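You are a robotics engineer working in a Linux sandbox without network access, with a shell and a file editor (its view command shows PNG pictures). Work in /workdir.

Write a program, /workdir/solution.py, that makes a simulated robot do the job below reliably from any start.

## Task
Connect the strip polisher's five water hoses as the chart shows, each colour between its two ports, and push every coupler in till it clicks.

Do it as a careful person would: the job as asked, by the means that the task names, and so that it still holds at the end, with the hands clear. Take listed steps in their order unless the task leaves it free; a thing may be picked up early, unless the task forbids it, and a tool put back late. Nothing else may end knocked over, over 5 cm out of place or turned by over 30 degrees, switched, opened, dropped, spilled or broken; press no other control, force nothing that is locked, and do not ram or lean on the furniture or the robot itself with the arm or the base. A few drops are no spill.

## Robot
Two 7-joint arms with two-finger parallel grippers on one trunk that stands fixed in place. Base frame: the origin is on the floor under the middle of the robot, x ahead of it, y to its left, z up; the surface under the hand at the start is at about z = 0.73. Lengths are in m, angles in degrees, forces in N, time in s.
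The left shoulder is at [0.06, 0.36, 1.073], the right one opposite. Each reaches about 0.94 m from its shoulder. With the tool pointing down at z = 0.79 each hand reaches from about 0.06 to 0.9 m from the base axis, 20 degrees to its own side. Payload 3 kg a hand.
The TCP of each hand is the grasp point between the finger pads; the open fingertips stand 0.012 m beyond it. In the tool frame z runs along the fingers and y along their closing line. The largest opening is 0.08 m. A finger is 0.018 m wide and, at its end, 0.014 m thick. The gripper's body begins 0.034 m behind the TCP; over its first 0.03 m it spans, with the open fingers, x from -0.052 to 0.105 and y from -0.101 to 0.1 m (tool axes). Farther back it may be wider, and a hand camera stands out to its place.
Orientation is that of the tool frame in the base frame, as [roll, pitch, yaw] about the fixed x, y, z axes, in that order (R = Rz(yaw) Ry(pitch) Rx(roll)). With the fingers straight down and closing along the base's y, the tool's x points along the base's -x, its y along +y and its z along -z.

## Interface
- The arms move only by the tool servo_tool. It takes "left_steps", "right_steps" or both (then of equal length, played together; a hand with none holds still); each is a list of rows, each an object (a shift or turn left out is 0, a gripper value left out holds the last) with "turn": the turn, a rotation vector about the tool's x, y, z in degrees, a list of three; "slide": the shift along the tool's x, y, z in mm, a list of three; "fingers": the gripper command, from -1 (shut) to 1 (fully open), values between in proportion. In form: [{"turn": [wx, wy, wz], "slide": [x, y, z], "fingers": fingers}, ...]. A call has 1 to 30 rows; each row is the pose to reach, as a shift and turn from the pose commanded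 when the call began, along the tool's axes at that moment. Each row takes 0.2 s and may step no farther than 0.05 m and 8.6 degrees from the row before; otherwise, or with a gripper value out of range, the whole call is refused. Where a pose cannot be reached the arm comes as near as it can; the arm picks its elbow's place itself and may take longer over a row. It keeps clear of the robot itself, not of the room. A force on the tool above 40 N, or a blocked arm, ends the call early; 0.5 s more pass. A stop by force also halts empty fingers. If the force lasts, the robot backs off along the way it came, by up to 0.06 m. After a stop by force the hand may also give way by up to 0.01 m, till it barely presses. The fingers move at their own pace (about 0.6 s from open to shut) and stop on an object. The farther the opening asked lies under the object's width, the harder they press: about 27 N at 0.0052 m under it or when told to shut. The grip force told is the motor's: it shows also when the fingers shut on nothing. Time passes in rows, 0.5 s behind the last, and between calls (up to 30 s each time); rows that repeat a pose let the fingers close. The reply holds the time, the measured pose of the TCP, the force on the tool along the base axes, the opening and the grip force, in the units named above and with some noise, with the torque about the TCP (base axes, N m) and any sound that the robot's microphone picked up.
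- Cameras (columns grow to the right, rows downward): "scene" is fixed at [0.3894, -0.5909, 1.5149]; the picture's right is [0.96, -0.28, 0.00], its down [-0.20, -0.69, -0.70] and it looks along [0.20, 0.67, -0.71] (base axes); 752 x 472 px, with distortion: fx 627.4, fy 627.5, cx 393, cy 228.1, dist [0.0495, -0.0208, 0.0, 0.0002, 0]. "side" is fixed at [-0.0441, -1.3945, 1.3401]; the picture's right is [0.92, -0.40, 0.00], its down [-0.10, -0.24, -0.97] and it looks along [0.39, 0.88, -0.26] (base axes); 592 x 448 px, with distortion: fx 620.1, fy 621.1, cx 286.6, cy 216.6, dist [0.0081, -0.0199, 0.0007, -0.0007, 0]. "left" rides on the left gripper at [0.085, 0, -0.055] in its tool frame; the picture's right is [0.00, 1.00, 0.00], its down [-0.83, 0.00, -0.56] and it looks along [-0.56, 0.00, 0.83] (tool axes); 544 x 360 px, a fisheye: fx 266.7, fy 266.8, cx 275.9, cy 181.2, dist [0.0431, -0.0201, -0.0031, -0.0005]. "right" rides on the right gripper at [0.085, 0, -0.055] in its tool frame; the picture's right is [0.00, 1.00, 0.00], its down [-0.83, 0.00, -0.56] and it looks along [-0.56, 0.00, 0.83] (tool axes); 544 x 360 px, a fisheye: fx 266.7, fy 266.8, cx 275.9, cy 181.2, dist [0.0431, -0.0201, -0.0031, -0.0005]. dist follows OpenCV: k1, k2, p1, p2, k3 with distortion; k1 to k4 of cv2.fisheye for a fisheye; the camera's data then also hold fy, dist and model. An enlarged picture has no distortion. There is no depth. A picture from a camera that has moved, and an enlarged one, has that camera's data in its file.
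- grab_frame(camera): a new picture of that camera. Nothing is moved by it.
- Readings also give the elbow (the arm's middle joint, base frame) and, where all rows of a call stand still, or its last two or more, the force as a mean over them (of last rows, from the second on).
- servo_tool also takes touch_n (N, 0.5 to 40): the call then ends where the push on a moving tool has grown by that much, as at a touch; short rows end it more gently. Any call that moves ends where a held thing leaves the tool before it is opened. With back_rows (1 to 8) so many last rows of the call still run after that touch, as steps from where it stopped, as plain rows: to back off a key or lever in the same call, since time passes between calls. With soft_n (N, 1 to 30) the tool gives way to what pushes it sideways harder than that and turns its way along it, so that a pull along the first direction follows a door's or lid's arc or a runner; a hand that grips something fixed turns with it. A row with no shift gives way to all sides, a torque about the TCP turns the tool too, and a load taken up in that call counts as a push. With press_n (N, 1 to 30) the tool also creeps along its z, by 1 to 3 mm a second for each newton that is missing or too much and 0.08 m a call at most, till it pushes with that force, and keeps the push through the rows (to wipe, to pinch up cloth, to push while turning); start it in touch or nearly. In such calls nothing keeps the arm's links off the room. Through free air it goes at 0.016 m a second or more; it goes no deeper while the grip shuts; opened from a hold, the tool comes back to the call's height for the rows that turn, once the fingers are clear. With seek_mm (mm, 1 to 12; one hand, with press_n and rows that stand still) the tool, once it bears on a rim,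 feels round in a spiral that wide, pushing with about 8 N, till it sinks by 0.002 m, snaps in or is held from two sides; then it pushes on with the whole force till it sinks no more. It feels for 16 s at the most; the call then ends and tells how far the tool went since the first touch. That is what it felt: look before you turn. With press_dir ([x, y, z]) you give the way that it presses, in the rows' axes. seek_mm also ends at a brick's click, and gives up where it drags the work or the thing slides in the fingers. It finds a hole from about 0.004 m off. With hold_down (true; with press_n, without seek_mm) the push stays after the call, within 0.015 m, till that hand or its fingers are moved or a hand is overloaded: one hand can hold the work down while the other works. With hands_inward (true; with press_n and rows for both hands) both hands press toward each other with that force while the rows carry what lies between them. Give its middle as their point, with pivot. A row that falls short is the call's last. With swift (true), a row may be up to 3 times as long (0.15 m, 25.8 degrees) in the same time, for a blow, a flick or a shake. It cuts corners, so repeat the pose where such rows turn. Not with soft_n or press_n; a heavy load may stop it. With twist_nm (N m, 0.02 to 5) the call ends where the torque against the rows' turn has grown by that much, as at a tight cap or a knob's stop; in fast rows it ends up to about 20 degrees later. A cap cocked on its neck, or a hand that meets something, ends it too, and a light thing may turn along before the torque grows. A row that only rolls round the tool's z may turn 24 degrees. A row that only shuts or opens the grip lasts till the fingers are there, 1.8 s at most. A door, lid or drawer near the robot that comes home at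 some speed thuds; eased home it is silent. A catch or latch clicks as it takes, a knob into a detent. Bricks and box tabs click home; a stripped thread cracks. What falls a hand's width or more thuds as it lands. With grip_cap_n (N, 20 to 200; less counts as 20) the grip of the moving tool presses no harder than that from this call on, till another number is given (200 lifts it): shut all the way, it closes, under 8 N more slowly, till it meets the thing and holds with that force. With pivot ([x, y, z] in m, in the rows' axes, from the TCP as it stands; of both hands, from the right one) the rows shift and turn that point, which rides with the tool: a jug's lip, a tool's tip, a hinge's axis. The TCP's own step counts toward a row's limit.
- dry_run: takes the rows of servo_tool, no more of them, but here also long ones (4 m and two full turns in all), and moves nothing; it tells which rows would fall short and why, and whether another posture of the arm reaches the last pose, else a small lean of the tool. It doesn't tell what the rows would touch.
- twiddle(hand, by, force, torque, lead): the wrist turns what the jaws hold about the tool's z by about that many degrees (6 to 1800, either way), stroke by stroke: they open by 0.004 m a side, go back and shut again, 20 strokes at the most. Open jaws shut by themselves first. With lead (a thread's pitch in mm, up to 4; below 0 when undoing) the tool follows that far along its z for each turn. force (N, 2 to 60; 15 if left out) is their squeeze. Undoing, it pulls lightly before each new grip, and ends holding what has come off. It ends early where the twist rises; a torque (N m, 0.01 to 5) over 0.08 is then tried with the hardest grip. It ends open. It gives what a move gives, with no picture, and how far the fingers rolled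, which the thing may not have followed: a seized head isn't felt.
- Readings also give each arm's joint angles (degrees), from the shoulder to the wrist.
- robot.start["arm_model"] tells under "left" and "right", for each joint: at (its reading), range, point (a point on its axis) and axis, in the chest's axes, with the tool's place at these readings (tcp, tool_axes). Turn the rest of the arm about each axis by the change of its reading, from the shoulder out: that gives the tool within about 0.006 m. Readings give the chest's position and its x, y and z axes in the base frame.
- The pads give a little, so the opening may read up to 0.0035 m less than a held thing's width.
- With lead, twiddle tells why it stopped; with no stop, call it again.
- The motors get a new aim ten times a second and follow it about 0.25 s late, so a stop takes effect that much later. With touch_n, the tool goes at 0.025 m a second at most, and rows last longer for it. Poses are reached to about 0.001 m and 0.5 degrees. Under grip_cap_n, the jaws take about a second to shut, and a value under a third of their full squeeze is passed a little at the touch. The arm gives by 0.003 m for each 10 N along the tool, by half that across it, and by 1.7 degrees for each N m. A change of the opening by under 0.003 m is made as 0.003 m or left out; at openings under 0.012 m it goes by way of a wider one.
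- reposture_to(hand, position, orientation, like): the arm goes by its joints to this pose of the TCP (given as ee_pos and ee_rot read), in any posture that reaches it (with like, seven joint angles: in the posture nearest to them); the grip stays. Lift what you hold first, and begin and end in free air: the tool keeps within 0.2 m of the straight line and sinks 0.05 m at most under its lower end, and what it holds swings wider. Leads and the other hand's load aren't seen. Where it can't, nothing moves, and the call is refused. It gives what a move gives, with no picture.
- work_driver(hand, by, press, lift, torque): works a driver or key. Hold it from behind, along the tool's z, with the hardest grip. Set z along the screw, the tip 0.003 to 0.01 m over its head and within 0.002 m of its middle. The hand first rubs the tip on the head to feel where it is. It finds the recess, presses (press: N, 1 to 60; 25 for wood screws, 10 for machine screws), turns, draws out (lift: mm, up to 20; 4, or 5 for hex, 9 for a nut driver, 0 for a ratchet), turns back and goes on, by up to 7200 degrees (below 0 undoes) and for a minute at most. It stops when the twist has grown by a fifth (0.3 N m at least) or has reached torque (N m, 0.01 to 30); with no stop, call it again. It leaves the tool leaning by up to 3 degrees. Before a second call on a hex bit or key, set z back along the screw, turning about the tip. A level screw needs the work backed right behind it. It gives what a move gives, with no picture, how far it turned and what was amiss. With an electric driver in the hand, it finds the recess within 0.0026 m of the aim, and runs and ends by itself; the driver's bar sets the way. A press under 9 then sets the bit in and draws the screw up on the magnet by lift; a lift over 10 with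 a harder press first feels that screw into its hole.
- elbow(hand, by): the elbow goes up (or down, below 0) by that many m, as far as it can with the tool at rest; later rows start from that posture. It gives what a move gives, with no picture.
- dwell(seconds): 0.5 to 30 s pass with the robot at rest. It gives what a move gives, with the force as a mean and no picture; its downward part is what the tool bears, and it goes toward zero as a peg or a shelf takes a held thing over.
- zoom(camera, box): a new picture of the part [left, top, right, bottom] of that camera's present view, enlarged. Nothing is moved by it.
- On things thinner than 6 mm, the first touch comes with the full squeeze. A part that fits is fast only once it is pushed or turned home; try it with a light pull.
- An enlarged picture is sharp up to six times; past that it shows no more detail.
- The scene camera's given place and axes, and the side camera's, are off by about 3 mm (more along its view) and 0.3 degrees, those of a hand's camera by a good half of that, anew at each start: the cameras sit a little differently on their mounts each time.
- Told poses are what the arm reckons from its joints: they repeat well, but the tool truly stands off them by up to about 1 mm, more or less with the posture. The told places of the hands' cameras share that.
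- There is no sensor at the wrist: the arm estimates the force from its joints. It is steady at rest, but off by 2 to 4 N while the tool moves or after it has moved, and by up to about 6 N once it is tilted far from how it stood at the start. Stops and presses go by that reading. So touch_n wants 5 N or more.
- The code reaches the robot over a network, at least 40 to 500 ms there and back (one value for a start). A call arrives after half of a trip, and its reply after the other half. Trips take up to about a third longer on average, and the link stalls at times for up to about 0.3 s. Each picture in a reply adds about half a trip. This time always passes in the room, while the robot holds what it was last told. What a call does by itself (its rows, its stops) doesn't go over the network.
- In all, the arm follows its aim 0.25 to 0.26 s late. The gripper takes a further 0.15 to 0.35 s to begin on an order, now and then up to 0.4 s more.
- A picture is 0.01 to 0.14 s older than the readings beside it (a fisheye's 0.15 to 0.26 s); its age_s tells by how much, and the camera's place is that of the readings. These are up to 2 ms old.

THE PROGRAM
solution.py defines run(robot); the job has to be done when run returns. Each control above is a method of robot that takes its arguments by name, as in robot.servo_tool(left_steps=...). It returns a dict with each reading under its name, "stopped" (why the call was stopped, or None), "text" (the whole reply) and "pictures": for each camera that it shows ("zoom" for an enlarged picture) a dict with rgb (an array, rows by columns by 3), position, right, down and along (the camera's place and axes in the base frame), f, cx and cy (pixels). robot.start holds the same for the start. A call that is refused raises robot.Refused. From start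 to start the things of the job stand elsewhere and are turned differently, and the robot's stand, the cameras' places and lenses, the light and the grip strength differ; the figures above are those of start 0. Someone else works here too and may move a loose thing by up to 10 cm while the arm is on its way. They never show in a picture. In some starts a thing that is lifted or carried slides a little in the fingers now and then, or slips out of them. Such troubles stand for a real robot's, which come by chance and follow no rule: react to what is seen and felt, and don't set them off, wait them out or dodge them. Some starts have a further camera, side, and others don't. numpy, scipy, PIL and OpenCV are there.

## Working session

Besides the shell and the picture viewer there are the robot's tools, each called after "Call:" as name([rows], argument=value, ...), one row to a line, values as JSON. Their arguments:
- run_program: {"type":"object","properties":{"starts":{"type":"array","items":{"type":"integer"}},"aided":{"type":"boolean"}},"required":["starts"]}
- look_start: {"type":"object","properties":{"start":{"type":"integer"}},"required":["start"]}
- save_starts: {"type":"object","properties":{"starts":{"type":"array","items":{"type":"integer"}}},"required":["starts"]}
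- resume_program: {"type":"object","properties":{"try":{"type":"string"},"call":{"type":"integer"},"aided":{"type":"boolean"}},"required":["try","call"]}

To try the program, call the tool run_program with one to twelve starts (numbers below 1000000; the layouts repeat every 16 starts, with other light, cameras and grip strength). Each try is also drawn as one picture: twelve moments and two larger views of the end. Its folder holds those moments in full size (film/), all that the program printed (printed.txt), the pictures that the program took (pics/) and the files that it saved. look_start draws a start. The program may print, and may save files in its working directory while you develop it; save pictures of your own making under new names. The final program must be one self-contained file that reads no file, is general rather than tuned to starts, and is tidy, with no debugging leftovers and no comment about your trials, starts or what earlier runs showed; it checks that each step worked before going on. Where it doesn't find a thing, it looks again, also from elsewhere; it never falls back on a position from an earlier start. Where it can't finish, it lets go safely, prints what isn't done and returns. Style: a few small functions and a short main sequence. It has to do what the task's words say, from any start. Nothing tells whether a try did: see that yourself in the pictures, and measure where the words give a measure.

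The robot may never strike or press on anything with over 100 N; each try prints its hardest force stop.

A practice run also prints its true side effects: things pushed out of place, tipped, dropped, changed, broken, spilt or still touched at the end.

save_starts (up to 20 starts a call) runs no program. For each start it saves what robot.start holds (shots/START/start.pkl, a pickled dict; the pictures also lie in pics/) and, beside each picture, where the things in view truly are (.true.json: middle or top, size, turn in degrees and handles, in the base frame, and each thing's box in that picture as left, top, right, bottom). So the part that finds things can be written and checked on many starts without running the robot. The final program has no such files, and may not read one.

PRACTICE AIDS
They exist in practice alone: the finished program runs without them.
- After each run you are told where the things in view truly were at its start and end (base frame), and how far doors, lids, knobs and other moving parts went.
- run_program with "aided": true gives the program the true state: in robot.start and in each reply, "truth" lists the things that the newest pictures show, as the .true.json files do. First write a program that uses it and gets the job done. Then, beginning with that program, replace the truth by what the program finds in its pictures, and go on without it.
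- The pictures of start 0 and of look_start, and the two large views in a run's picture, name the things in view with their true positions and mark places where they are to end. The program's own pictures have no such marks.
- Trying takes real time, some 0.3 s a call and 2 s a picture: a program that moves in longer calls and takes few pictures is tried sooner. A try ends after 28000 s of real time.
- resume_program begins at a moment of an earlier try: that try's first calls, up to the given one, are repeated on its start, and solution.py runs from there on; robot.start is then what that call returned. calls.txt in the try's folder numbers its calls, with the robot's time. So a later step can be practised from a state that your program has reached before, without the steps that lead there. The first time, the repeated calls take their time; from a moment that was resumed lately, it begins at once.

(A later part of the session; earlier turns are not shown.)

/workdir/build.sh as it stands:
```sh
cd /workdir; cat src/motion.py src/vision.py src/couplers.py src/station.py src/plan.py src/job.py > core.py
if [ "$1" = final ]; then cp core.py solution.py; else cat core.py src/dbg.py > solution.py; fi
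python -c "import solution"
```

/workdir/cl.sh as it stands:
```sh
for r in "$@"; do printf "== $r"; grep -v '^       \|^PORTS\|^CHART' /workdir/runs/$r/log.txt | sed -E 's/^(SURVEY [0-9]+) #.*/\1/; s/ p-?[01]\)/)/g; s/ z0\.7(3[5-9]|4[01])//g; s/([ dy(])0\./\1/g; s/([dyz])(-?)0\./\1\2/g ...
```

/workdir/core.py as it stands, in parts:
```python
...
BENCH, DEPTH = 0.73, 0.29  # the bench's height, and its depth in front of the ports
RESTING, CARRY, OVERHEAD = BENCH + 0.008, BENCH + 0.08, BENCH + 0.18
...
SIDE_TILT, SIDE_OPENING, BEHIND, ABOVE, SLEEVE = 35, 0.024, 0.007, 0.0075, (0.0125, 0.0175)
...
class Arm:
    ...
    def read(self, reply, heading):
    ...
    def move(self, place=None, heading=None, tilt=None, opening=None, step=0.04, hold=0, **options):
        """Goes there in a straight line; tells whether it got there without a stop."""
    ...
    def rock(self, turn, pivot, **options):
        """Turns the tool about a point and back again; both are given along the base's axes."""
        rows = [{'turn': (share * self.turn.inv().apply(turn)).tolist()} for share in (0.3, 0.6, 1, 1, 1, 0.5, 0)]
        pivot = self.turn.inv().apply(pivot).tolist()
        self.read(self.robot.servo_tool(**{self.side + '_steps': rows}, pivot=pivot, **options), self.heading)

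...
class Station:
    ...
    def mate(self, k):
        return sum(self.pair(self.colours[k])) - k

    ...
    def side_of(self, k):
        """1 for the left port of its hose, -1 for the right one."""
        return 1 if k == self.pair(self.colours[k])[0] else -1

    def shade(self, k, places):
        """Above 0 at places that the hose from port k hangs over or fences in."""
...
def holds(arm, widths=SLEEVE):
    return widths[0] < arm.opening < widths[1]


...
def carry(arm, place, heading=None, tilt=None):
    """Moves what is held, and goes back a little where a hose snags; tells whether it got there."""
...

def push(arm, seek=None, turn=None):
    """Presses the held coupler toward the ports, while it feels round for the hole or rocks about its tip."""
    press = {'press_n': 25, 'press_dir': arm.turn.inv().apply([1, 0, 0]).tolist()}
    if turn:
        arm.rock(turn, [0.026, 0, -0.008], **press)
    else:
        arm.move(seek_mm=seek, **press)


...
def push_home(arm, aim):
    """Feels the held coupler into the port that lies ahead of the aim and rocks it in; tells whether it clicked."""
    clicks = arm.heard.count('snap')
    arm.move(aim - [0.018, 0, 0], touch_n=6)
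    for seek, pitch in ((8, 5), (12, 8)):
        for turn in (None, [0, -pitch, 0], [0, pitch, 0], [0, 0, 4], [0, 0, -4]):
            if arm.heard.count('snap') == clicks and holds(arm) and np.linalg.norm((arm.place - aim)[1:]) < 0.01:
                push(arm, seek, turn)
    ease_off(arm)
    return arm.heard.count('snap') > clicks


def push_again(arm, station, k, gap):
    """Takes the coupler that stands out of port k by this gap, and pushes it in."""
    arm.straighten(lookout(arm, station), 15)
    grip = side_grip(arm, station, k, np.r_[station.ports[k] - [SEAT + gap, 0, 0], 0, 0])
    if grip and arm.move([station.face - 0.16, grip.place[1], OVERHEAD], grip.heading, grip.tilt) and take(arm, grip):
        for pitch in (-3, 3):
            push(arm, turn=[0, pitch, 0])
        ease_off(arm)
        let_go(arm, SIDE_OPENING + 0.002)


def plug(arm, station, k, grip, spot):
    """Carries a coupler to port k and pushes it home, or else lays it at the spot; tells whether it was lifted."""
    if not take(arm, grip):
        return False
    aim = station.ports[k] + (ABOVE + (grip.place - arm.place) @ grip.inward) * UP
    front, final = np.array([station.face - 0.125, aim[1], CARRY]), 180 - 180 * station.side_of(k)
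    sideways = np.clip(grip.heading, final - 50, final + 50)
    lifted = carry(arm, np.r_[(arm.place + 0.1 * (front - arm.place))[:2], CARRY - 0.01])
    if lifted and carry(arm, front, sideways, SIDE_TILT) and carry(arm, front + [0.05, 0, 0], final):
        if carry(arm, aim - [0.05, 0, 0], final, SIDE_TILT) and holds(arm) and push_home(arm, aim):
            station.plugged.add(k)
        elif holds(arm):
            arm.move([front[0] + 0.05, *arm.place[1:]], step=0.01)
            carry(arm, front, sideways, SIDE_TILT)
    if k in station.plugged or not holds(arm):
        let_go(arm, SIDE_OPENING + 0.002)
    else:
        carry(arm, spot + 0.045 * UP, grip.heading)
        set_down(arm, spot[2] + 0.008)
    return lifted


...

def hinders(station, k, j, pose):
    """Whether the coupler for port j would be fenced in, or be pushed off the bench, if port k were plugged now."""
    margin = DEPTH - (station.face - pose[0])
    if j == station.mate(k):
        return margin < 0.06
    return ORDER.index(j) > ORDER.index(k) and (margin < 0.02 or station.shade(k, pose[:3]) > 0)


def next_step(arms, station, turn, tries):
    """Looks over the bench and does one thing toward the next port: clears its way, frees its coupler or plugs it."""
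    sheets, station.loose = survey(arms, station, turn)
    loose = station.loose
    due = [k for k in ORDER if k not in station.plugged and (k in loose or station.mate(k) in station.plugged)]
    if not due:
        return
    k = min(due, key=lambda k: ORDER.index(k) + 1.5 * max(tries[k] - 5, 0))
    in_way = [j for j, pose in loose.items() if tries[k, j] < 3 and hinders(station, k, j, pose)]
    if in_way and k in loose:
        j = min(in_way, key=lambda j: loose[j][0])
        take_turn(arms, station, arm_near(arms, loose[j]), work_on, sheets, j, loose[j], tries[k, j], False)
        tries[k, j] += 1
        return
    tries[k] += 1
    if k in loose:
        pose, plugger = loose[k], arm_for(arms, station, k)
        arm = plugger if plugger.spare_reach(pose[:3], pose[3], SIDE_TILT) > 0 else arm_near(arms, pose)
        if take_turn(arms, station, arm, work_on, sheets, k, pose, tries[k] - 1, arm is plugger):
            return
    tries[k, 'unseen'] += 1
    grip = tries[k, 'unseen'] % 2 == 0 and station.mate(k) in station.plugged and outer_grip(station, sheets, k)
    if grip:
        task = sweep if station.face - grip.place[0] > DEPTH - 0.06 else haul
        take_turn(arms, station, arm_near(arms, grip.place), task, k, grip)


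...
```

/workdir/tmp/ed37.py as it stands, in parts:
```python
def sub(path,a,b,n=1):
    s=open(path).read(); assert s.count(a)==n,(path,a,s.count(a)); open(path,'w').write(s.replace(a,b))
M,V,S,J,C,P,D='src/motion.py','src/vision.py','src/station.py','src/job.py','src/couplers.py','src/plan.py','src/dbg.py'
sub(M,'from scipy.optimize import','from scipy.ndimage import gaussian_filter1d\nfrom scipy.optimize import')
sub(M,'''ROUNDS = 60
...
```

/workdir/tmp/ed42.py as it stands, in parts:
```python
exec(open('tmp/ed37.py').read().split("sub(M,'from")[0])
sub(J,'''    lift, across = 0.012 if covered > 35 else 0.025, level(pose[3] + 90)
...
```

```bash
cd /workdir && cp -r src old/src_044 && cat > tmp/ed43.py <<'E'
exec(open('tmp/ed37.py').read().split("sub(M,'from")[0])
sub(J,'''def push(arm, seek=None, turn=None):
    """Presses the held coupler toward the ports, while it feels round for the hole or rocks about its tip."""
    press = {'press_n': 25, 'press_dir': arm.turn.inv().apply([1, 0, 0]).tolist()}
    if turn:
        arm.rock(turn, [0.026, 0, -0.008], **press)
    else:
        arm.move(seek_mm=seek, **press)
''','''def push(arm, seek=0, pitch=0, yaw=0):
    """Presses the held coupler toward the ports, while it feels round for the hole or rocks about its tip."""
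    press = {'press_n': 25, 'press_dir': arm.turn.inv().apply([1, 0, 0]).tolist()}
    if seek:
        arm.move(seek_mm=seek, **press)
    else:
        arm.rock([0, pitch, yaw], [0.026, 0, -0.008], **press)
''')
sub(J,'''    for seek, pitch in ((8, 5), (12, 8)):
        for turn in (None, [0, -pitch, 0], [0, pitch, 0], [0, 0, 4], [0, 0, -4]):
            if arm.heard.count('snap') == clicks and holds(arm) and np.linalg.norm((arm.place - aim)[1:]) < 0.01:
                push(arm, seek, turn)
''','''    ways = [{'pitch': 0}, {'pitch': -3}] if aim[0] - arm.place[0] < 0.0315 else []  # so deep, it is in the hole
    for seek, pitch in ((8, 5), (12, 8)):
        ways += [{'seek': seek}, {'pitch': -pitch}, {'pitch': pitch}, {'yaw': 4}, {'yaw': -4}]
    for way in ways:
        if arm.heard.count('snap') == clicks and holds(arm) and np.linalg.norm((arm.place - aim)[1:]) < 0.01:
            push(arm, **way)
''')
sub(J,"push(arm, turn=[0, pitch, 0])","push(arm, pitch=pitch)")
sub(J,'''def plug(arm,''','''def back_out(arm, station, k, turn):
    """Draws the held coupler from port k; up and aside if its hose has a loose end, which would be shoved off."""
    start, aside = arm.heading, 0 if station.mate(k) in station.plugged else 0.05
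    arm.move([min(arm.place[0], station.face - 0.042), *arm.place[1:]], step=0.01)
    for step in (1, 2):
        place = station.ports[k] + [-0.025 - 0.05 * step, aside * step * station.side_of(k), 0]
        carry(arm, np.r_[place[:2], CARRY + aside], start + turn * step / 2, SIDE_TILT)


def plug(arm,''')
sub(J,'''            arm.move([front[0] + 0.05, *arm.place[1:]], step=0.01)
            carry(arm, front, sideways, SIDE_TILT)
''','''            back_out(arm, station, k, sideways - final)
''')
E
python tmp/ed43.py && sh build.sh && awk 'length>120' core.py; cat > tmp/asides.py <<'E'
import re,sys,glob,numpy as np
ORDER=(8,9,1,2,4,3,7,5,6,0); C='bla blu blu red yel gre bla gre red yel'.split()
for run in sorted(sum([glob.glob(f'runs/{p}_*') for p in sys.argv[1:]],[])):
    T=open(run+'/log.txt').read().split('\nSURVEY ')[1:]
    for i,t in enumerate(T):
        t='\n'.join(l for l in t.split('\n') if not l.startswith('       '))
        if '  ASIDE' not in t: continue
        head=t.split('\n')[0]; pl=eval(re.search(r'plugged (\[.*?\])',head)[1])
        P={int(k):np.array([float(d),float(y)]) for k,d,y in re.findall(r'(\d)[a-z]{3}\(d(-?[\d.]+) y(-?[\d.]+)',head)}
        m=re.search(r'  I [lr] (\w+) \(d(\S+) y(\S+)',t)
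        if not m: continue
        p=np.array([float(m[2]),float(m[3])]); j=min(P,key=lambda j:np.linalg.norm(P[j]-p)+(C[j]!=m[1][:3]))
        k=next(k for k in ORDER if k not in pl and k in P)
        if j!=k and np.linalg.norm(P[j]-P[k])<.085 and P[j][0]<P[k][0]+.01:
            print(run[5:],'L%d'%(int(run.split('start')[1])%16),i,'k',k,P[k],'j',j,P[j],'dist %.0f'%(1000*np.linalg.norm(P[j]-P[k])),*re.findall(r'COV\d+|D \S+',t),'rounds',len(T))
E
python tmp/asides.py 033 038 039 040 041 044 | sort -k2,2 -s
```

```text
033_start81 L1 0 k 8 [ 0.15  -0.165] j 9 [ 0.085 -0.118] dist 80 D 64,-72 rounds 21
038_start97 L1 0 k 8 [ 0.152 -0.164] j 9 [ 0.087 -0.117] dist 80 D 67,-72 rounds 19
039_start113 L1 0 k 8 [ 0.153 -0.165] j 9 [ 0.087 -0.117] dist 82 D 66,-72 rounds 35
040_start129 L1 0 k 8 [ 0.152 -0.164] j 9 [ 0.086 -0.117] dist 81 D 115,-48 rounds 24
040_start129 L1 2 k 9 [ 0.188 -0.144] j 6 [ 0.167 -0.103] dist 46 COV93 D -9,-104 rounds 24
040_start145 L1 0 k 8 [ 0.152 -0.165] j 9 [ 0.086 -0.117] dist 82 D 115,-48 rounds 27
041_start161 L1 0 k 8 [ 0.152 -0.165] j 9 [ 0.086 -0.117] dist 82 D 46,-92 rounds 18
041_start177 L1 0 k 8 [ 0.152 -0.165] j 9 [ 0.086 -0.118] dist 81 D 47,-88 rounds 18
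044_start193 L1 0 k 8 [ 0.152 -0.163] j 9 [ 0.086 -0.115] dist 82 D 47,-92 rounds 18
033_start91 L11 6 k 1 [0.088 0.297] j 4 [0.039 0.272] dist 55 D 71,-32 rounds 19
039_start123 L11 6 k 1 [0.086 0.296] j 4 [0.038 0.27 ] dist 55 D 71,-36 rounds 21
041_start155 L11 6 k 1 [0.089 0.268] j 4 [0.038 0.277] dist 52 D 72,-48 rounds 19
044_start171 L11 6 k 1 [0.088 0.274] j 4 [0.039 0.273] dist 49 D 71,-40 rounds 17
038_start98 L2 8 k 1 [0.072 0.356] j 4 [0.029 0.283] dist 85 D 120,-36 rounds 19
040_start130 L2 7 k 1 [0.071 0.356] j 4 [0.029 0.284] dist 83 D 116,-36 rounds 20
041_start162 L2 9 k 1 [0.071 0.355] j 4 [0.028 0.287] dist 80 D 97,-40 rounds 23
044_start178 L2 8 k 1 [0.071 0.356] j 4 [0.029 0.283] dist 84 D 120,-32 rounds 26
033_start85 L5 12 k 4 [0.112 0.345] j 5 [0.11  0.313] dist 32 COV78 D 80,40 rounds 26
033_start85 L5 14 k 4 [0.146 0.351] j 5 [0.134 0.332] dist 22 COV102 D -15,-13 rounds 26
033_start85 L5 15 k 4 [0.127 0.337] j 5 [0.117 0.318] dist 21 COV104 D 69,48 rounds 26
033_start85 L5 19 k 3 [0.165 0.348] j 5 [0.149 0.335] dist 21 D 56,52 rounds 26
038_start101 L5 9 k 4 [0.142 0.362] j 5 [0.136 0.327] dist 36 COV73 D 53,32 rounds 32
038_start101 L5 12 k 4 [0.141 0.335] j 5 [0.121 0.314] dist 29 COV36 D -13,-15 rounds 32
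038_start101 L5 13 k 4 [0.145 0.348] j 5 [0.106 0.301] dist 61 D 98,96 rounds 32
041_start165 L5 9 k 4 [0.163 0.367] j 5 [0.15  0.317] dist 52 COV60 D 87,56 rounds 60
044_start181 L5 9 k 4 [0.146 0.365] j 5 [0.136 0.316] dist 50 COV56 D 54,40 rounds 23
044_start181 L5 11 k 4 [0.145 0.353] j 5 [0.132 0.333] dist 24 COV90 D -14,-14 rounds 23
044_start181 L5 13 k 4 [0.132 0.337] j 5 [0.125 0.312] dist 26 COV83 D 55,52 rounds 23
044_start197 L5 9 k 4 [0.15  0.366] j 5 [0.133 0.319] dist 50 D 60,32 rounds 37
044_start197 L5 11 k 4 [0.143 0.361] j 5 [0.134 0.331] dist 31 COV56 D -15,-13 rounds 37
044_start197 L5 13 k 4 [0.151 0.365] j 5 [0.147 0.308] dist 57 COV36 D 55,116 rounds 37
044_start213 L5 9 k 4 [0.141 0.361] j 5 [0.131 0.314] dist 48 COV45 D 59,40 rounds 22
033_start86 L6 0 k 8 [ 0.137 -0.113] j 9 [ 0.062 -0.126] dist 76 D 62,-40 rounds 17
039_start118 L6 0 k 8 [ 0.138 -0.113] j 9 [ 0.064 -0.126] dist 75 D 62,-40 rounds 17
040_start134 L6 0 k 8 [ 0.137 -0.114] j 9 [ 0.063 -0.127] dist 75 D 58,-84 rounds 19
041_start150 L6 0 k 8 [ 0.137 -0.113] j 9 [ 0.062 -0.126] dist 76 D 62,-44 rounds 17
```

```bash
cd /workdir && cat > tmp/ed44.py <<'E'
exec(open('tmp/ed37.py').read().split("sub(M,'from")[0])
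sub(J,'''def hinders(station, k, j, pose):
    """Whether the coupler for port j would be fenced in, or be pushed off the bench, if port k were plugged now."""
    margin = DEPTH - (station.face - pose[0])
    if j == station.mate(k):
        return margin < 0.06
    return ORDER.index(j) > ORDER.index(k) and (margin < 0.02 or station.shade(k, pose[:3]) > 0)
''','''def hinders(station, k, j):
    """Whether the coupler for port j would be fenced in, or be pushed off the bench, if port k were plugged now.

    One that lies close behind the coupler for port k doesn't count, since moving it would drag that along.
    """
    place, due = station.loose[j][:3], station.loose[k][:3]
    depth = station.face - place[0]
    if j == station.mate(k):
        return depth > DEPTH - 0.06
    behind = depth > 0.1 and place[0] > due[0] - 0.01 and np.linalg.norm(place - due) < 0.065
    return ORDER.index(j) > ORDER.index(k) and (depth > DEPTH - 0.02 or station.shade(k, place) > 0 and not behind)
''')
sub(J,'''    in_way = [j for j, pose in loose.items() if tries[k, j] < 3 and hinders(station, k, j, pose)]
    if in_way and k in loose:
''','''    in_way = [j for j in loose if k in loose and tries[k, j] < 3 and hinders(station, k, j)]
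    if in_way:
''')
E
python tmp/ed44.py && sh build.sh && awk 'length>120' core.py
```

```text
(no output)
```

Call:
run_program(starts=[229,245,261,277,174,194,183,172,180,169])

```text
start 229: the program ran to its end; ended at 1137 s after 555 calls; force stops 1, the hardest at 40 N; side effects: none; picture: runs/049_start229/film.png
truly, at the start (base frame, m): blue hose middle [0.653, 0.276, 0.734]; blue coupler middle [0.652, 0.433, 0.738], turned -7.0 degrees; blue coupler middle [0.653, 0.118, 0.738], turned -6.0 degrees; yellow hose middle [0.571, 0.209, 0.734]; yellow coupler middle [0.563, 0.482, 0.738], turned -5.0 degrees; yellow coupler middle [0.576, -0.063, 0.738], turned -4.0 degrees; red hose middle [0.529, 0.235, 0.734]; red coupler middle [0.52, 0.487, 0.738], turned -1.0 degrees; red coupler middle [0.537, -0.018, 0.738], turned 0.0 degrees; black hose middle [0.468, 0.177, 0.734]; black coupler middle [0.434, 0.457, 0.738], turned -1.0 degrees; black coupler middle [0.503, -0.103, 0.738], turned 5.0 degrees; green hose middle [0.464, 0.163, 0.737]; green coupler middle [0.544, 0.326, 0.739], turned -129.0 degrees; green coupler middle [0.42, -0.012, 0.738], turned 2.0 degrees
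truly, at the end (base frame, m): blue hose middle [0.582, 0.443, 0.773]; blue coupler middle [0.666, 0.486, 0.782], turned 40.0 degrees; blue coupler middle [0.666, 0.396, 0.781], turned -134.0 degrees; yellow hose middle [0.565, 0.123, 0.753]; yellow coupler middle [0.666, 0.308, 0.782], turned 65.0 degrees; yellow coupler middle [0.666, -0.064, 0.782], turned -165.0 degrees; red hose middle [0.566, 0.188, 0.762]; red coupler middle [0.666, 0.352, 0.782], turned 26.0 degrees; red coupler middle [0.666, 0.021, 0.782], turned 159.0 degrees; black hose middle [0.556, 0.359, 0.761]; black coupler middle [0.666, 0.554, 0.782], turned -101.0 degrees; black coupler middle [0.666, 0.169, 0.772], turned 9.0 degrees; green hose middle [0.575, 0.181, 0.764]; green coupler middle [0.666, 0.264, 0.782], turned -123.0 degrees; green coupler middle [0.666, 0.105, 0.782], turned -171.0 degrees; slotted rail middle [0.433, 0.82, 0.742], turned -89.0 degrees
END 1137.1 10

start 245: the program ran to its end; ended at 1376 s after 625 calls; force stops 0; side effects: none; picture: runs/049_start245/film.png
truly, at the start (base frame, m): blue hose middle [0.653, 0.276, 0.734]; blue coupler middle [0.652, 0.433, 0.738], turned -7.0 degrees; blue coupler middle [0.653, 0.118, 0.738], turned -6.0 degrees; yellow hose middle [0.571, 0.209, 0.734]; yellow coupler middle [0.563, 0.481, 0.738], turned -5.0 degrees; yellow coupler middle [0.576, -0.063, 0.738], turned -4.0 degrees; red hose middle [0.529, 0.235, 0.734]; red coupler middle [0.52, 0.487, 0.738], turned -1.0 degrees; red coupler middle [0.537, -0.018, 0.738], turned 0.0 degrees; black hose middle [0.468, 0.177, 0.734]; black coupler middle [0.435, 0.457, 0.738], turned -1.0 degrees; black coupler middle [0.503, -0.104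, 0.738], turned 5.0 degrees; green hose middle [0.464, 0.163, 0.737]; green coupler middle [0.544, 0.326, 0.739], turned -129.0 degrees; green coupler middle [0.42, -0.012, 0.738], turned 2.0 degrees
truly, at the end (base frame, m): blue hose middle [0.581, 0.441, 0.774]; blue coupler middle [0.666, 0.486, 0.782], turned -90.0 degrees; blue coupler middle [0.666, 0.396, 0.781], turned -92.0 degrees; yellow hose middle [0.564, 0.121, 0.754]; yellow coupler middle [0.666, 0.308, 0.782], turned -89.0 degrees; yellow coupler middle [0.666, -0.065, 0.782], turned 180.0 degrees; red hose middle [0.568, 0.188, 0.766]; red coupler middle [0.666, 0.352, 0.782], turned -89.0 degrees; red coupler middle [0.666, 0.02, 0.782], turned -150.0 degrees; black hose middle [0.556, 0.357, 0.763]; black coupler middle [0.666, 0.554, 0.782], turned -95.0 degrees; black coupler middle [0.666, 0.168, 0.772], turned 31.0 degrees; green hose middle [0.576, 0.183, 0.768]; green coupler middle [0.666, 0.264, 0.782], turned 90.0 degrees; green coupler middle [0.666, 0.105, 0.782], turned 90.0 degrees; slotted rail middle [0.433, 0.82, 0.742], turned -89.0 degrees
END 1375.7 10

start 261: the program ran to its end; ended at 1278 s after 595 calls; force stops 0; side effects: none; picture: runs/049_start261/film.png
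truly, at the start (base frame, m): blue hose middle [0.653, 0.276, 0.734]; blue coupler middle [0.652, 0.433, 0.738], turned -7.0 degrees; blue coupler middle [0.653, 0.118, 0.738], turned -6.0 degrees; yellow hose middle [0.571, 0.209, 0.734]; yellow coupler middle [0.563, 0.482, 0.738], turned -5.0 degrees; yellow coupler middle [0.576, -0.063, 0.738], turned -4.0 degrees; red hose middle [0.529, 0.235, 0.734]; red coupler middle [0.52, 0.487, 0.738], turned -1.0 degrees; red coupler middle [0.537, -0.018, 0.738], turned 0.0 degrees; black hose middle [0.468, 0.177, 0.734]; black coupler middle [0.434, 0.457, 0.738], turned -1.0 degrees; black coupler middle [0.503, -0.103, 0.738], turned 5.0 degrees; green hose middle [0.464, 0.163, 0.737]; green coupler middle [0.544, 0.326, 0.739], turned -129.0 degrees; green coupler middle [0.42, -0.012, 0.738], turned 2.0 degrees
truly, at the end (base frame, m): blue hose middle [0.582, 0.442, 0.772]; blue coupler middle [0.666, 0.487, 0.782], turned 42.0 degrees; blue coupler middle [0.666, 0.396, 0.781], turned -121.0 degrees; yellow hose middle [0.565, 0.122, 0.753]; yellow coupler middle [0.666, 0.308, 0.782], turned 35.0 degrees; yellow coupler middle [0.666, -0.064, 0.782], turned -162.0 degrees; red hose middle [0.574, 0.191, 0.764]; red coupler middle [0.666, 0.352, 0.782], turned -11.0 degrees; red coupler middle [0.666, 0.021, 0.782], turned -150.0 degrees; black hose middle [0.557, 0.359, 0.76]; black coupler middle [0.666, 0.554, 0.782], turned -108.0 degrees; black coupler middle [0.666, 0.168, 0.772], turned -78.0 degrees; green hose middle [0.58, 0.167, 0.769]; green coupler middle [0.666, 0.264, 0.782], turned 93.0 degrees; green coupler middle [0.666, 0.105, 0.782], turned 118.0 degrees; slotted rail middle [0.433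, 0.82, 0.742], turned -89.0 degrees
END 1277.7 10

start 277: the program ran to its end; ended at 1621 s after 827 calls; force stops 0; side effects: none; picture: runs/049_start277/film.png
truly, at the start (base frame, m): blue hose middle [0.653, 0.276, 0.734]; blue coupler middle [0.652, 0.433, 0.738], turned -7.0 degrees; blue coupler middle [0.653, 0.118, 0.738], turned -6.0 degrees; yellow hose middle [0.571, 0.209, 0.734]; yellow coupler middle [0.563, 0.482, 0.738], turned -5.0 degrees; yellow coupler middle [0.576, -0.063, 0.738], turned -4.0 degrees; red hose middle [0.529, 0.235, 0.734]; red coupler middle [0.52, 0.487, 0.738], turned -1.0 degrees; red coupler middle [0.537, -0.018, 0.738], turned 0.0 degrees; black hose middle [0.468, 0.177, 0.734]; black coupler middle [0.434, 0.457, 0.738], turned -1.0 degrees; black coupler middle [0.503, -0.103, 0.738], turned 5.0 degrees; green hose middle [0.464, 0.163, 0.737]; green coupler middle [0.544, 0.326, 0.739], turned -129.0 degrees; green coupler middle [0.42, -0.012, 0.738], turned 2.0 degrees
truly, at the end (base frame, m): blue hose middle [0.587, 0.426, 0.799]; blue coupler middle [0.666, 0.486, 0.782], turned -90.0 degrees; blue coupler middle [0.666, 0.396, 0.782], turned -90.0 degrees; yellow hose middle [0.564, 0.123, 0.753]; yellow coupler middle [0.666, 0.308, 0.781], turned -53.0 degrees; yellow coupler middle [0.666, -0.064, 0.782], turned 177.0 degrees; red hose middle [0.566, 0.186, 0.76]; red coupler middle [0.666, 0.352, 0.782], turned -54.0 degrees; red coupler middle [0.666, 0.021, 0.782], turned 162.0 degrees; black hose middle [0.557, 0.359, 0.759]; black coupler middle [0.666, 0.554, 0.782], turned 34.0 degrees; black coupler middle [0.666, 0.169, 0.772], turned -82.0 degrees;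 green hose middle [0.575, 0.183, 0.764]; green coupler middle [0.666, 0.264, 0.782], turned -90.0 degrees; green coupler middle [0.666, 0.105, 0.782], turned -91.0 degrees; slotted rail middle [0.433, 0.82, 0.742], turned -89.0 degrees
END 1620.5 10

start 174: the program ran to its end; ended at 822 s after 417 calls; force stops 0; side effects: none; picture: runs/049_start174/film.png
truly, at the start (base frame, m): blue hose middle [0.674, 0.266, 0.734]; blue coupler middle [0.673, 0.424, 0.738], turned -6.0 degrees; blue coupler middle [0.675, 0.109, 0.738], turned -6.0 degrees; yellow hose middle [0.627, 0.071, 0.734]; yellow coupler middle [0.616, 0.343, 0.738], turned -5.0 degrees; yellow coupler middle [0.635, -0.201, 0.738], turned -4.0 degrees; red hose middle [0.579, 0.142, 0.734]; red coupler middle [0.572, 0.394, 0.738], turned -2.0 degrees; red coupler middle [0.583, -0.11, 0.738], turned -1.0 degrees; black hose middle [0.545, 0.203, 0.734]; black coupler middle [0.551, 0.485, 0.738], turned -7.0 degrees; black coupler middle [0.539, -0.08, 0.738], turned -6.0 degrees; green hose middle [0.491, 0.095, 0.734]; green coupler middle [0.509, 0.277, 0.738], turned -10.0 degrees; green coupler middle [0.477, -0.087, 0.738], turned -11.0 degrees
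truly, at the end (base frame, m): blue hose middle [0.632, 0.343, 0.775]; blue coupler middle [0.716, 0.386, 0.782], turned 66.0 degrees; blue coupler middle [0.716, 0.296, 0.782], turned -74.0 degrees; yellow hose middle [0.615, 0.023, 0.755]; yellow coupler middle [0.716, 0.208, 0.782], turned -38.0 degrees; yellow coupler middle [0.716, -0.164, 0.782], turned -155.0 degrees; red hose middle [0.616, 0.086, 0.761]; red coupler middle [0.716, 0.252, 0.782], turned -86.0 degrees; red coupler middle [0.716, -0.079, 0.782], turned 148.0 degrees; black hose middle [0.607, 0.259, 0.76]; black coupler middle [0.716, 0.454, 0.782], turned -98.0 degrees; black coupler middle [0.716, 0.069, 0.772], turned -18.0 degrees; green hose middle [0.625, 0.083, 0.766]; green coupler middle [0.716, 0.164, 0.782], turned -76.0 degrees; green coupler middle [0.716, 0.005, 0.782], turned -111.0 degrees; slotted rail middle [0.483, 0.72, 0.742], turned -89.0 degrees
END 822.4 10

start 194: the program ran to its end; ended at 1024 s after 491 calls; force stops 0; side effects: none; picture: runs/049_start194/film.png
truly, at the start (base frame, m): blue hose middle [0.657, 0.201, 0.734]; blue coupler middle [0.657, 0.358, 0.738], turned -7.0 degrees; blue coupler middle [0.656, 0.043, 0.738], turned -6.0 degrees; yellow hose middle [0.676, 0.066, 0.734]; yellow coupler middle [0.695, 0.338, 0.738], turned -8.0 degrees; yellow coupler middle [0.654, -0.205, 0.738], turned -12.0 degrees; red hose middle [0.548, 0.034, 0.736]; red coupler middle [0.588, 0.283, 0.738], turned -4.0 degrees; red coupler middle [0.489, -0.211, 0.738], turned -9.0 degrees; black hose middle [0.608, 0.168, 0.734]; black coupler middle [0.569, 0.448, 0.738], turned 8.0 degrees; black coupler middle [0.619, -0.114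, 0.738], turned -3.0 degrees; green hose middle [0.542, 0.027, 0.734]; green coupler middle [0.5, 0.205, 0.738], turned 8.0 degrees; green coupler middle [0.593, -0.148, 0.738], turned 15.0 degrees
truly, at the end (base frame, m): blue hose middle [0.632, 0.342, 0.774]; blue coupler middle [0.716, 0.386, 0.782], turned -80.0 degrees; blue coupler middle [0.716, 0.296, 0.782], turned -111.0 degrees; yellow hose middle [0.615, 0.021, 0.753]; yellow coupler middle [0.716, 0.207, 0.782], turned 43.0 degrees; yellow coupler middle [0.716, -0.165, 0.782], turned 176.0 degrees; red hose middle [0.616, 0.085, 0.759]; red coupler middle [0.716, 0.252, 0.782], turned -72.0 degrees; red coupler middle [0.716, -0.08, 0.782], turned -130.0 degrees; black hose middle [0.61, 0.262, 0.757]; black coupler middle [0.716, 0.454, 0.782], turned 91.0 degrees; black coupler middle [0.716, 0.068, 0.772], turned 90.0 degrees; green hose middle [0.623, 0.084, 0.771]; green coupler middle [0.716, 0.164, 0.782], turned -82.0 degrees; green coupler middle [0.716, 0.005, 0.782], turned -126.0 degrees; slotted rail middle [0.483, 0.72, 0.742], turned -89.0 degrees
END 1023.5 10

start 183: the program ran to its end; ended at 1468 s after 601 calls; force stops 0; side effects: none; picture: runs/049_start183/film.png
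truly, at the start (base frame, m): blue hose middle [0.749, 0.24, 0.734]; blue coupler middle [0.753, 0.397, 0.738], turned -8.0 degrees; blue coupler middle [0.744, 0.082, 0.738], turned -8.0 degrees; yellow hose middle [0.711, 0.162, 0.734]; yellow coupler middle [0.713, 0.435, 0.738], turned -7.0 degrees; yellow coupler middle [0.706, -0.11, 0.738], turned -7.0 degrees; red hose middle [0.644, 0.056, 0.734]; red coupler middle [0.637, 0.309, 0.738], turned 3.0 degrees; red coupler middle [0.648, -0.197, 0.738], turned 6.0 degrees; black hose middle [0.596, 0.065, 0.735]; black coupler middle [0.595, 0.347, 0.738], turned 1.0 degrees; black coupler middle [0.61, -0.218, 0.738], turned 12.0 degrees; green hose middle [0.582, 0.208, 0.735]; green coupler middle [0.546, 0.387, 0.738], turned 17.0 degrees; green coupler middle [0.588, 0.027, 0.739], turned -109.0 degrees
truly, at the end (base frame, m): blue hose middle [0.682, 0.342, 0.776]; blue coupler middle [0.766, 0.386, 0.782], turned 75.0 degrees; blue coupler middle [0.766, 0.296, 0.782], turned -66.0 degrees; yellow hose middle [0.664, 0.022, 0.752]; yellow coupler middle [0.766, 0.208, 0.781], turned -25.0 degrees; yellow coupler middle [0.766, -0.164, 0.781], turned -168.0 degrees; red hose middle [0.666, 0.085, 0.76]; red coupler middle [0.766, 0.252, 0.782], turned -82.0 degrees; red coupler middle [0.766, -0.079, 0.782], turned -174.0 degrees; black hose middle [0.663, 0.269, 0.757]; black coupler middle [0.766, 0.454, 0.782], turned -89.0 degrees; black coupler middle [0.766, 0.068, 0.771], turned -92.0 degrees; green hose middle [0.673, 0.083, 0.772]; green coupler middle [0.766, 0.164, 0.782], turned -98.0 degrees; green coupler middle [0.766, 0.005, 0.782], turned 141.0 degrees; slotted rail middle [0.533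, 0.72, 0.742], turned -89.0 degrees
END 1467.5 10

start 172: the program ran to its end; ended at 1091 s after 512 calls; force stops 0; side effects: none; picture: runs/049_start172/film.png
truly, at the start (base frame, m): blue hose middle [0.684, 0.259, 0.734]; blue coupler middle [0.67, 0.416, 0.738], turned -2.0 degrees; blue coupler middle [0.697, 0.102, 0.738], turned -1.0 degrees; yellow hose middle [0.643, 0.16, 0.734]; yellow coupler middle [0.631, 0.432, 0.738], turned 2.0 degrees; yellow coupler middle [0.64, -0.112, 0.738], turned -3.0 degrees; red hose middle [0.587, 0.079, 0.734]; red coupler middle [0.595, 0.332, 0.738], turned -3.0 degrees; red coupler middle [0.578, -0.173, 0.738], turned -3.0 degrees; black hose middle [0.615, 0.228, 0.735]; black coupler middle [0.583, 0.506, 0.738], turned 3.0 degrees; black coupler middle [0.694, -0.037, 0.739], turned -60.0 degrees; green hose middle [0.486, 0.167, 0.734]; green coupler middle [0.475, 0.349, 0.738], turned -1.0 degrees; green coupler middle [0.5, -0.015, 0.738], turned -2.0 degrees
truly, at the end (base frame, m): blue hose middle [0.632, 0.393, 0.775]; blue coupler middle [0.716, 0.436, 0.782], turned -40.0 degrees; blue coupler middle [0.716, 0.346, 0.782], turned -77.0 degrees; yellow hose middle [0.615, 0.07, 0.757]; yellow coupler middle [0.716, 0.258, 0.782], turned -35.0 degrees; yellow coupler middle [0.716, -0.115, 0.782], turned 161.0 degrees; red hose middle [0.615, 0.133, 0.761]; red coupler middle [0.716, 0.302, 0.782], turned -83.0 degrees; red coupler middle [0.716, -0.03, 0.782], turned -170.0 degrees; black hose middle [0.608, 0.313, 0.754]; black coupler middle [0.716, 0.504, 0.782], turned -94.0 degrees; black coupler middle [0.716, 0.118, 0.772], turned -83.0 degrees; green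 hose middle [0.625, 0.129, 0.765]; green coupler middle [0.716, 0.214, 0.782], turned -78.0 degrees; green coupler middle [0.716, 0.055, 0.782], turned -137.0 degrees; slotted rail middle [0.483, 0.77, 0.742], turned -89.0 degrees
END 1091.3 10

start 180: the program ran to its end; ended at 1103 s after 468 calls; force stops 0; side effects: none; picture: runs/049_start180/film.png
truly, at the start (base frame, m): blue hose middle [0.627, 0.218, 0.734]; blue coupler middle [0.639, 0.375, 0.738], turned -6.0 degrees; blue coupler middle [0.619, 0.06, 0.738], turned -3.0 degrees; yellow hose middle [0.595, 0.128, 0.734]; yellow coupler middle [0.599, 0.4, 0.738], turned -6.0 degrees; yellow coupler middle [0.588, -0.145, 0.738], turned -4.0 degrees; red hose middle [0.485, 0.065, 0.734]; red coupler middle [0.537, 0.312, 0.738], turned -6.0 degrees; red coupler middle [0.435, -0.182, 0.738], turned 0.0 degrees; black hose middle [0.519, 0.062, 0.737]; black coupler middle [0.478, 0.341, 0.738], turned -167.0 degrees; black coupler middle [0.552, -0.219, 0.738], turned 6.0 degrees; green hose middle [0.443, 0.0, 0.736]; green coupler middle [0.416, 0.18, 0.738], turned -175.0 degrees; green coupler middle [0.509, -0.168, 0.738], turned 27.0 degrees
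truly, at the end (base frame, m): blue hose middle [0.582, 0.343, 0.772]; blue coupler middle [0.666, 0.386, 0.782], turned -57.0 degrees; blue coupler middle [0.666, 0.296, 0.782], turned -94.0 degrees; yellow hose middle [0.565, 0.023, 0.753]; yellow coupler middle [0.666, 0.208, 0.782], turned -87.0 degrees; yellow coupler middle [0.666, -0.165, 0.781], turned 172.0 degrees; red hose middle [0.569, 0.083, 0.762]; red coupler middle [0.666, 0.252, 0.782], turned -22.0 degrees; red coupler middle [0.666, -0.08, 0.782], turned 180.0 degrees; black hose middle [0.57, 0.253, 0.768]; black coupler middle [0.666, 0.454, 0.782], turned -90.0 degrees; black coupler middle [0.666, 0.068, 0.771], turned -92.0 degrees; green hose middle [0.578, 0.086, 0.767]; green coupler middle [0.666, 0.164, 0.782], turned 91.0 degrees; green coupler middle [0.666, 0.005, 0.782], turned 55.0 degrees; slotted rail middle [0.433, 0.72, 0.742], turned -89.0 degrees
END 1102.4 10

start 169: the program ran to its end; ended at 1078 s after 496 calls; force stops 0; side effects: none; picture: runs/049_start169/film.png
truly, at the start (base frame, m): blue hose middle [0.679, 0.161, 0.738]; blue coupler middle [0.714, 0.315, 0.738], turned 169.0 degrees; blue coupler middle [0.647, 0.007, 0.738], turned -15.0 degrees; yellow hose middle [0.667, 0.121, 0.734]; yellow coupler middle [0.692, 0.391, 0.738], turned -14.0 degrees; yellow coupler middle [0.645, -0.149, 0.738], turned -12.0 degrees; red hose middle [0.591, 0.07, 0.734]; red coupler middle [0.582, 0.322, 0.738], turned -1.0 degrees; red coupler middle [0.597, -0.183, 0.738], turned 0.0 degrees; black hose middle [0.505, 0.111, 0.734]; black coupler middle [0.478, 0.392, 0.738], turned 0.0 degrees; black coupler middle [0.532, -0.17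, 0.738], turned 1.0 degrees; green hose middle [0.481, 0.074, 0.734]; green coupler middle [0.469, 0.256, 0.738], turned -1.0 degrees; green coupler middle [0.495, -0.108, 0.738], turned -2.0 degrees
truly, at the end (base frame, m): blue hose middle [0.632, 0.343, 0.776]; blue coupler middle [0.716, 0.387, 0.782], turned 88.0 degrees; blue coupler middle [0.716, 0.296, 0.782], turned 90.0 degrees; yellow hose middle [0.614, 0.022, 0.755]; yellow coupler middle [0.716, 0.208, 0.782], turned -72.0 degrees; yellow coupler middle [0.717, -0.165, 0.782], turned 174.0 degrees; red hose middle [0.616, 0.085, 0.761]; red coupler middle [0.716, 0.252, 0.782], turned -101.0 degrees; red coupler middle [0.716, -0.08, 0.782], turned -177.0 degrees; black hose middle [0.607, 0.259, 0.76]; black coupler middle [0.716, 0.454, 0.782], turned -95.0 degrees; black coupler middle [0.716, 0.069, 0.772], turned -4.0 degrees; green hose middle [0.625, 0.083, 0.766]; green coupler middle [0.716, 0.164, 0.782], turned -57.0 degrees; green coupler middle [0.716, 0.005, 0.782], turned -112.0 degrees; slotted rail middle [0.483, 0.72, 0.742], turned -89.0 degrees
END 1077.4 10
```

```bash
cd /workdir; cp -r src old/src_049; python tmp/pushes.py 049; for s in 229 245 261 277; do sh cl.sh 049_start$s | tail -n +10 | cut -c1-150; echo; done;  sh cl.sh 049_start1* 2>/dev/null | head -0; sh cl.sh $(cd runs; ls -d 049_start1*) | grep -E '==|SNAG|POP|THUD|False|FORCE|HAUL|SWEEP|SHORT|LOST|NONE|CAUGHT| no|fail|REF|AGAIN' | cut -c1-170
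```

```text
depth n | n1 n2 n3-5 n6+ fail | long seeks(>12s): n, of these n1, fail | median time, end
-36 1 | 1 0 0 0 0 | 0 0 0 | 3.7 -24.0 lat 0.3
-35 11 | 9 1 1 0 0 | 1 0 0 | 3.7 -23.0 lat 0.9
-34 20 | 17 3 0 0 0 | 0 0 0 | 3.9 -22.0 lat 0.7
-33 25 | 23 1 1 0 0 | 0 0 0 | 3.8 -21.0 lat 0.8
-32 13 | 10 1 1 0 1 | 2 0 1 | 4.0 -20.0 lat 0.9
-30 2 | 0 0 2 0 0 | 2 0 0 | 21.0 -15.0 lat 2.9
-29 2 | 0 0 2 0 0 | 2 0 0 | 21.0 -20.5 lat 2.5
8 blue d108 y491 h69 FORCE#233 S7 OK1
9 blue d177 y266 h262 COV41 S no blue d176 y266 h261 COV36 E D 20,88
10 blue d204 y340 h277 S13 OK1
11 yel d140 y362 h81 S7 OK1
12 red d220 y393 h92 S13 OK1
13 grn d209 y-051 h264 S9 OK3
14 grn d100 y377 h69 r-7 E D 80,-40
15 grn d194 y355 h107 S8 OK1
16 ASIDE blk d242 y456 h96 E D -42,100
17 blk d188 y-001 h270 S10 OK1
18 blk d198 y620 h85 S8 OK1 SEAT END 1137.1 [0, 1, 2, 3, 4, 5, 6, 7, 8, 9]

8 blue d170 y258 z743 h269 p-8 COV56 S13 PUSH ok -14 n4
9 yel d156 y369 z746 h90 p-4 S6 OK1
10 ASIDE grn d160 y332 h66 E D 40,44
11 red d201 y400 h84 COV91 E D 25,-20
12 red d224 y382 h90 S no red d224 y382 h91 E D 16,-28
13 red d244 y354 z743 h96 S5 OK1
14 grn d222 y038 h238 COV47 S13 OK1
15 grn d132 y379 h83 r-6 E D 60,-32
16 grn d199 y350 h97 S8 OK1
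17 ASIDE blk d243 y455 h92 E D -43,100
18 blk d192 y-003 h271 S11 OK1
19 blk d199 y616 h85 S11 OK2 SEAT 2:1.8 AGAIN 2 S5 SEAT END 1375.7 [0, 1, 2, 3, 4, 5, 6, 7, 8, 9]

8 ASIDE yel d137 y379 h81 E D 15,-28
9 blue d106 y493 h70 S8 OK1
10 ASIDE yel d164 y386 h91 E D -36,-44
11 blue d181 y275 h260 COV46 S no blue d181 y276 h261 COV51 E D -37,-12
12 blue d145 y266 z744 h275 S5 OK1
13 yel d120 y346 h75 S6 OK1
14 red d202 y407 h86 S8 OK1
15 grn d217 y-049 h261 S9 PUSH ok -24 n1
16 grn d113 y379 h72 r-8 E D 71,-36
17 grn d192 y357 h106 S9 OK1
18 ASIDE blk d244 y456 h94 E D -44,100
19 blk d189 y-003 h271 S11 PUSH ok -24 n1
20 blk d198 y623 h85 S8 OK1 SEAT 3:0.9 4:0.8 END 1277.7 [0, 1, 2, 3, 4, 5, 6, 7, 8, 9]

8 blue d105 y491 h70 S5 OK1
9 ASIDE yel d155 y384 z744 h75 p-27 COV72 E no Dfail 37,-12
10 blue d177 y262 h263 p-2 COV55 S no blue d179 y262 z742 h261 p-2 COV54 E D -51,-36
11 ASIDE yel d157 y385 z742 h86 p-6 S5 D 35,-16
12 blue d142 y251 h274 S6 OK1
13 yel d194 y370 h89 p-2 S6 OK1
14 ASIDE grn d145 y351 h58 E D 39,16
15 red d228 y394 h98 S12 OK1
16 grn d246 y050 h241 S5 OK1
17 grn d112 y386 h72 r-1 E SNAG d127 y382 z776 SNAG d132 y380 z798 CAUGHT CAUGHT CAUGHT CAUGHT POP 994.5 Dfail 72,-36 THUD 995.9 SEAT [2] 1:1.8 3:1.0 
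18 ASIDE grn d132 y379 h75 r-1 Hd141 y330 h260 D 49,-45
19 blue d261 y382 h233 p-2 S10 PUSH False -21 -1 -14 n3
20 blue d226 y380 z742 h245 S10 OK1
21 grn d215 y351 h98 S11 PUSH ok -16 n4
22 ASIDE blk d245 y457 h98 E D -45,100
23 blk d189 y-002 h269 S9 OK1
24 blk d195 y618 h85 S8 OK1 SEAT 3:0.9 4:1.2 AGAIN 4 S5 SEAT 3:0.9 4:1.1 END 1620.5 [0, 1, 2, 3, 4, 5, 6, 7, 8, 9]

== 049_start169
== 049_start172
== 049_start174
== 049_start180
== 049_start183
19 SWEEP blk d269 y157 z742
20 blk d264 y528 h130 S8 OK1 SEAT 4:0.9 6:1.2 9:0.9 AGAIN 6 S4 SEAT 4:1.0 8:0.8 9:0.8 END 1467.5 [0, 1, 2, 3, 4, 5, 6, 7, 8, 9]
== 049_start194
9 blue d135 y384 z745 h81 p2 S5 OK1 REFUSED reposture_to it found no way there; nothing moved
```

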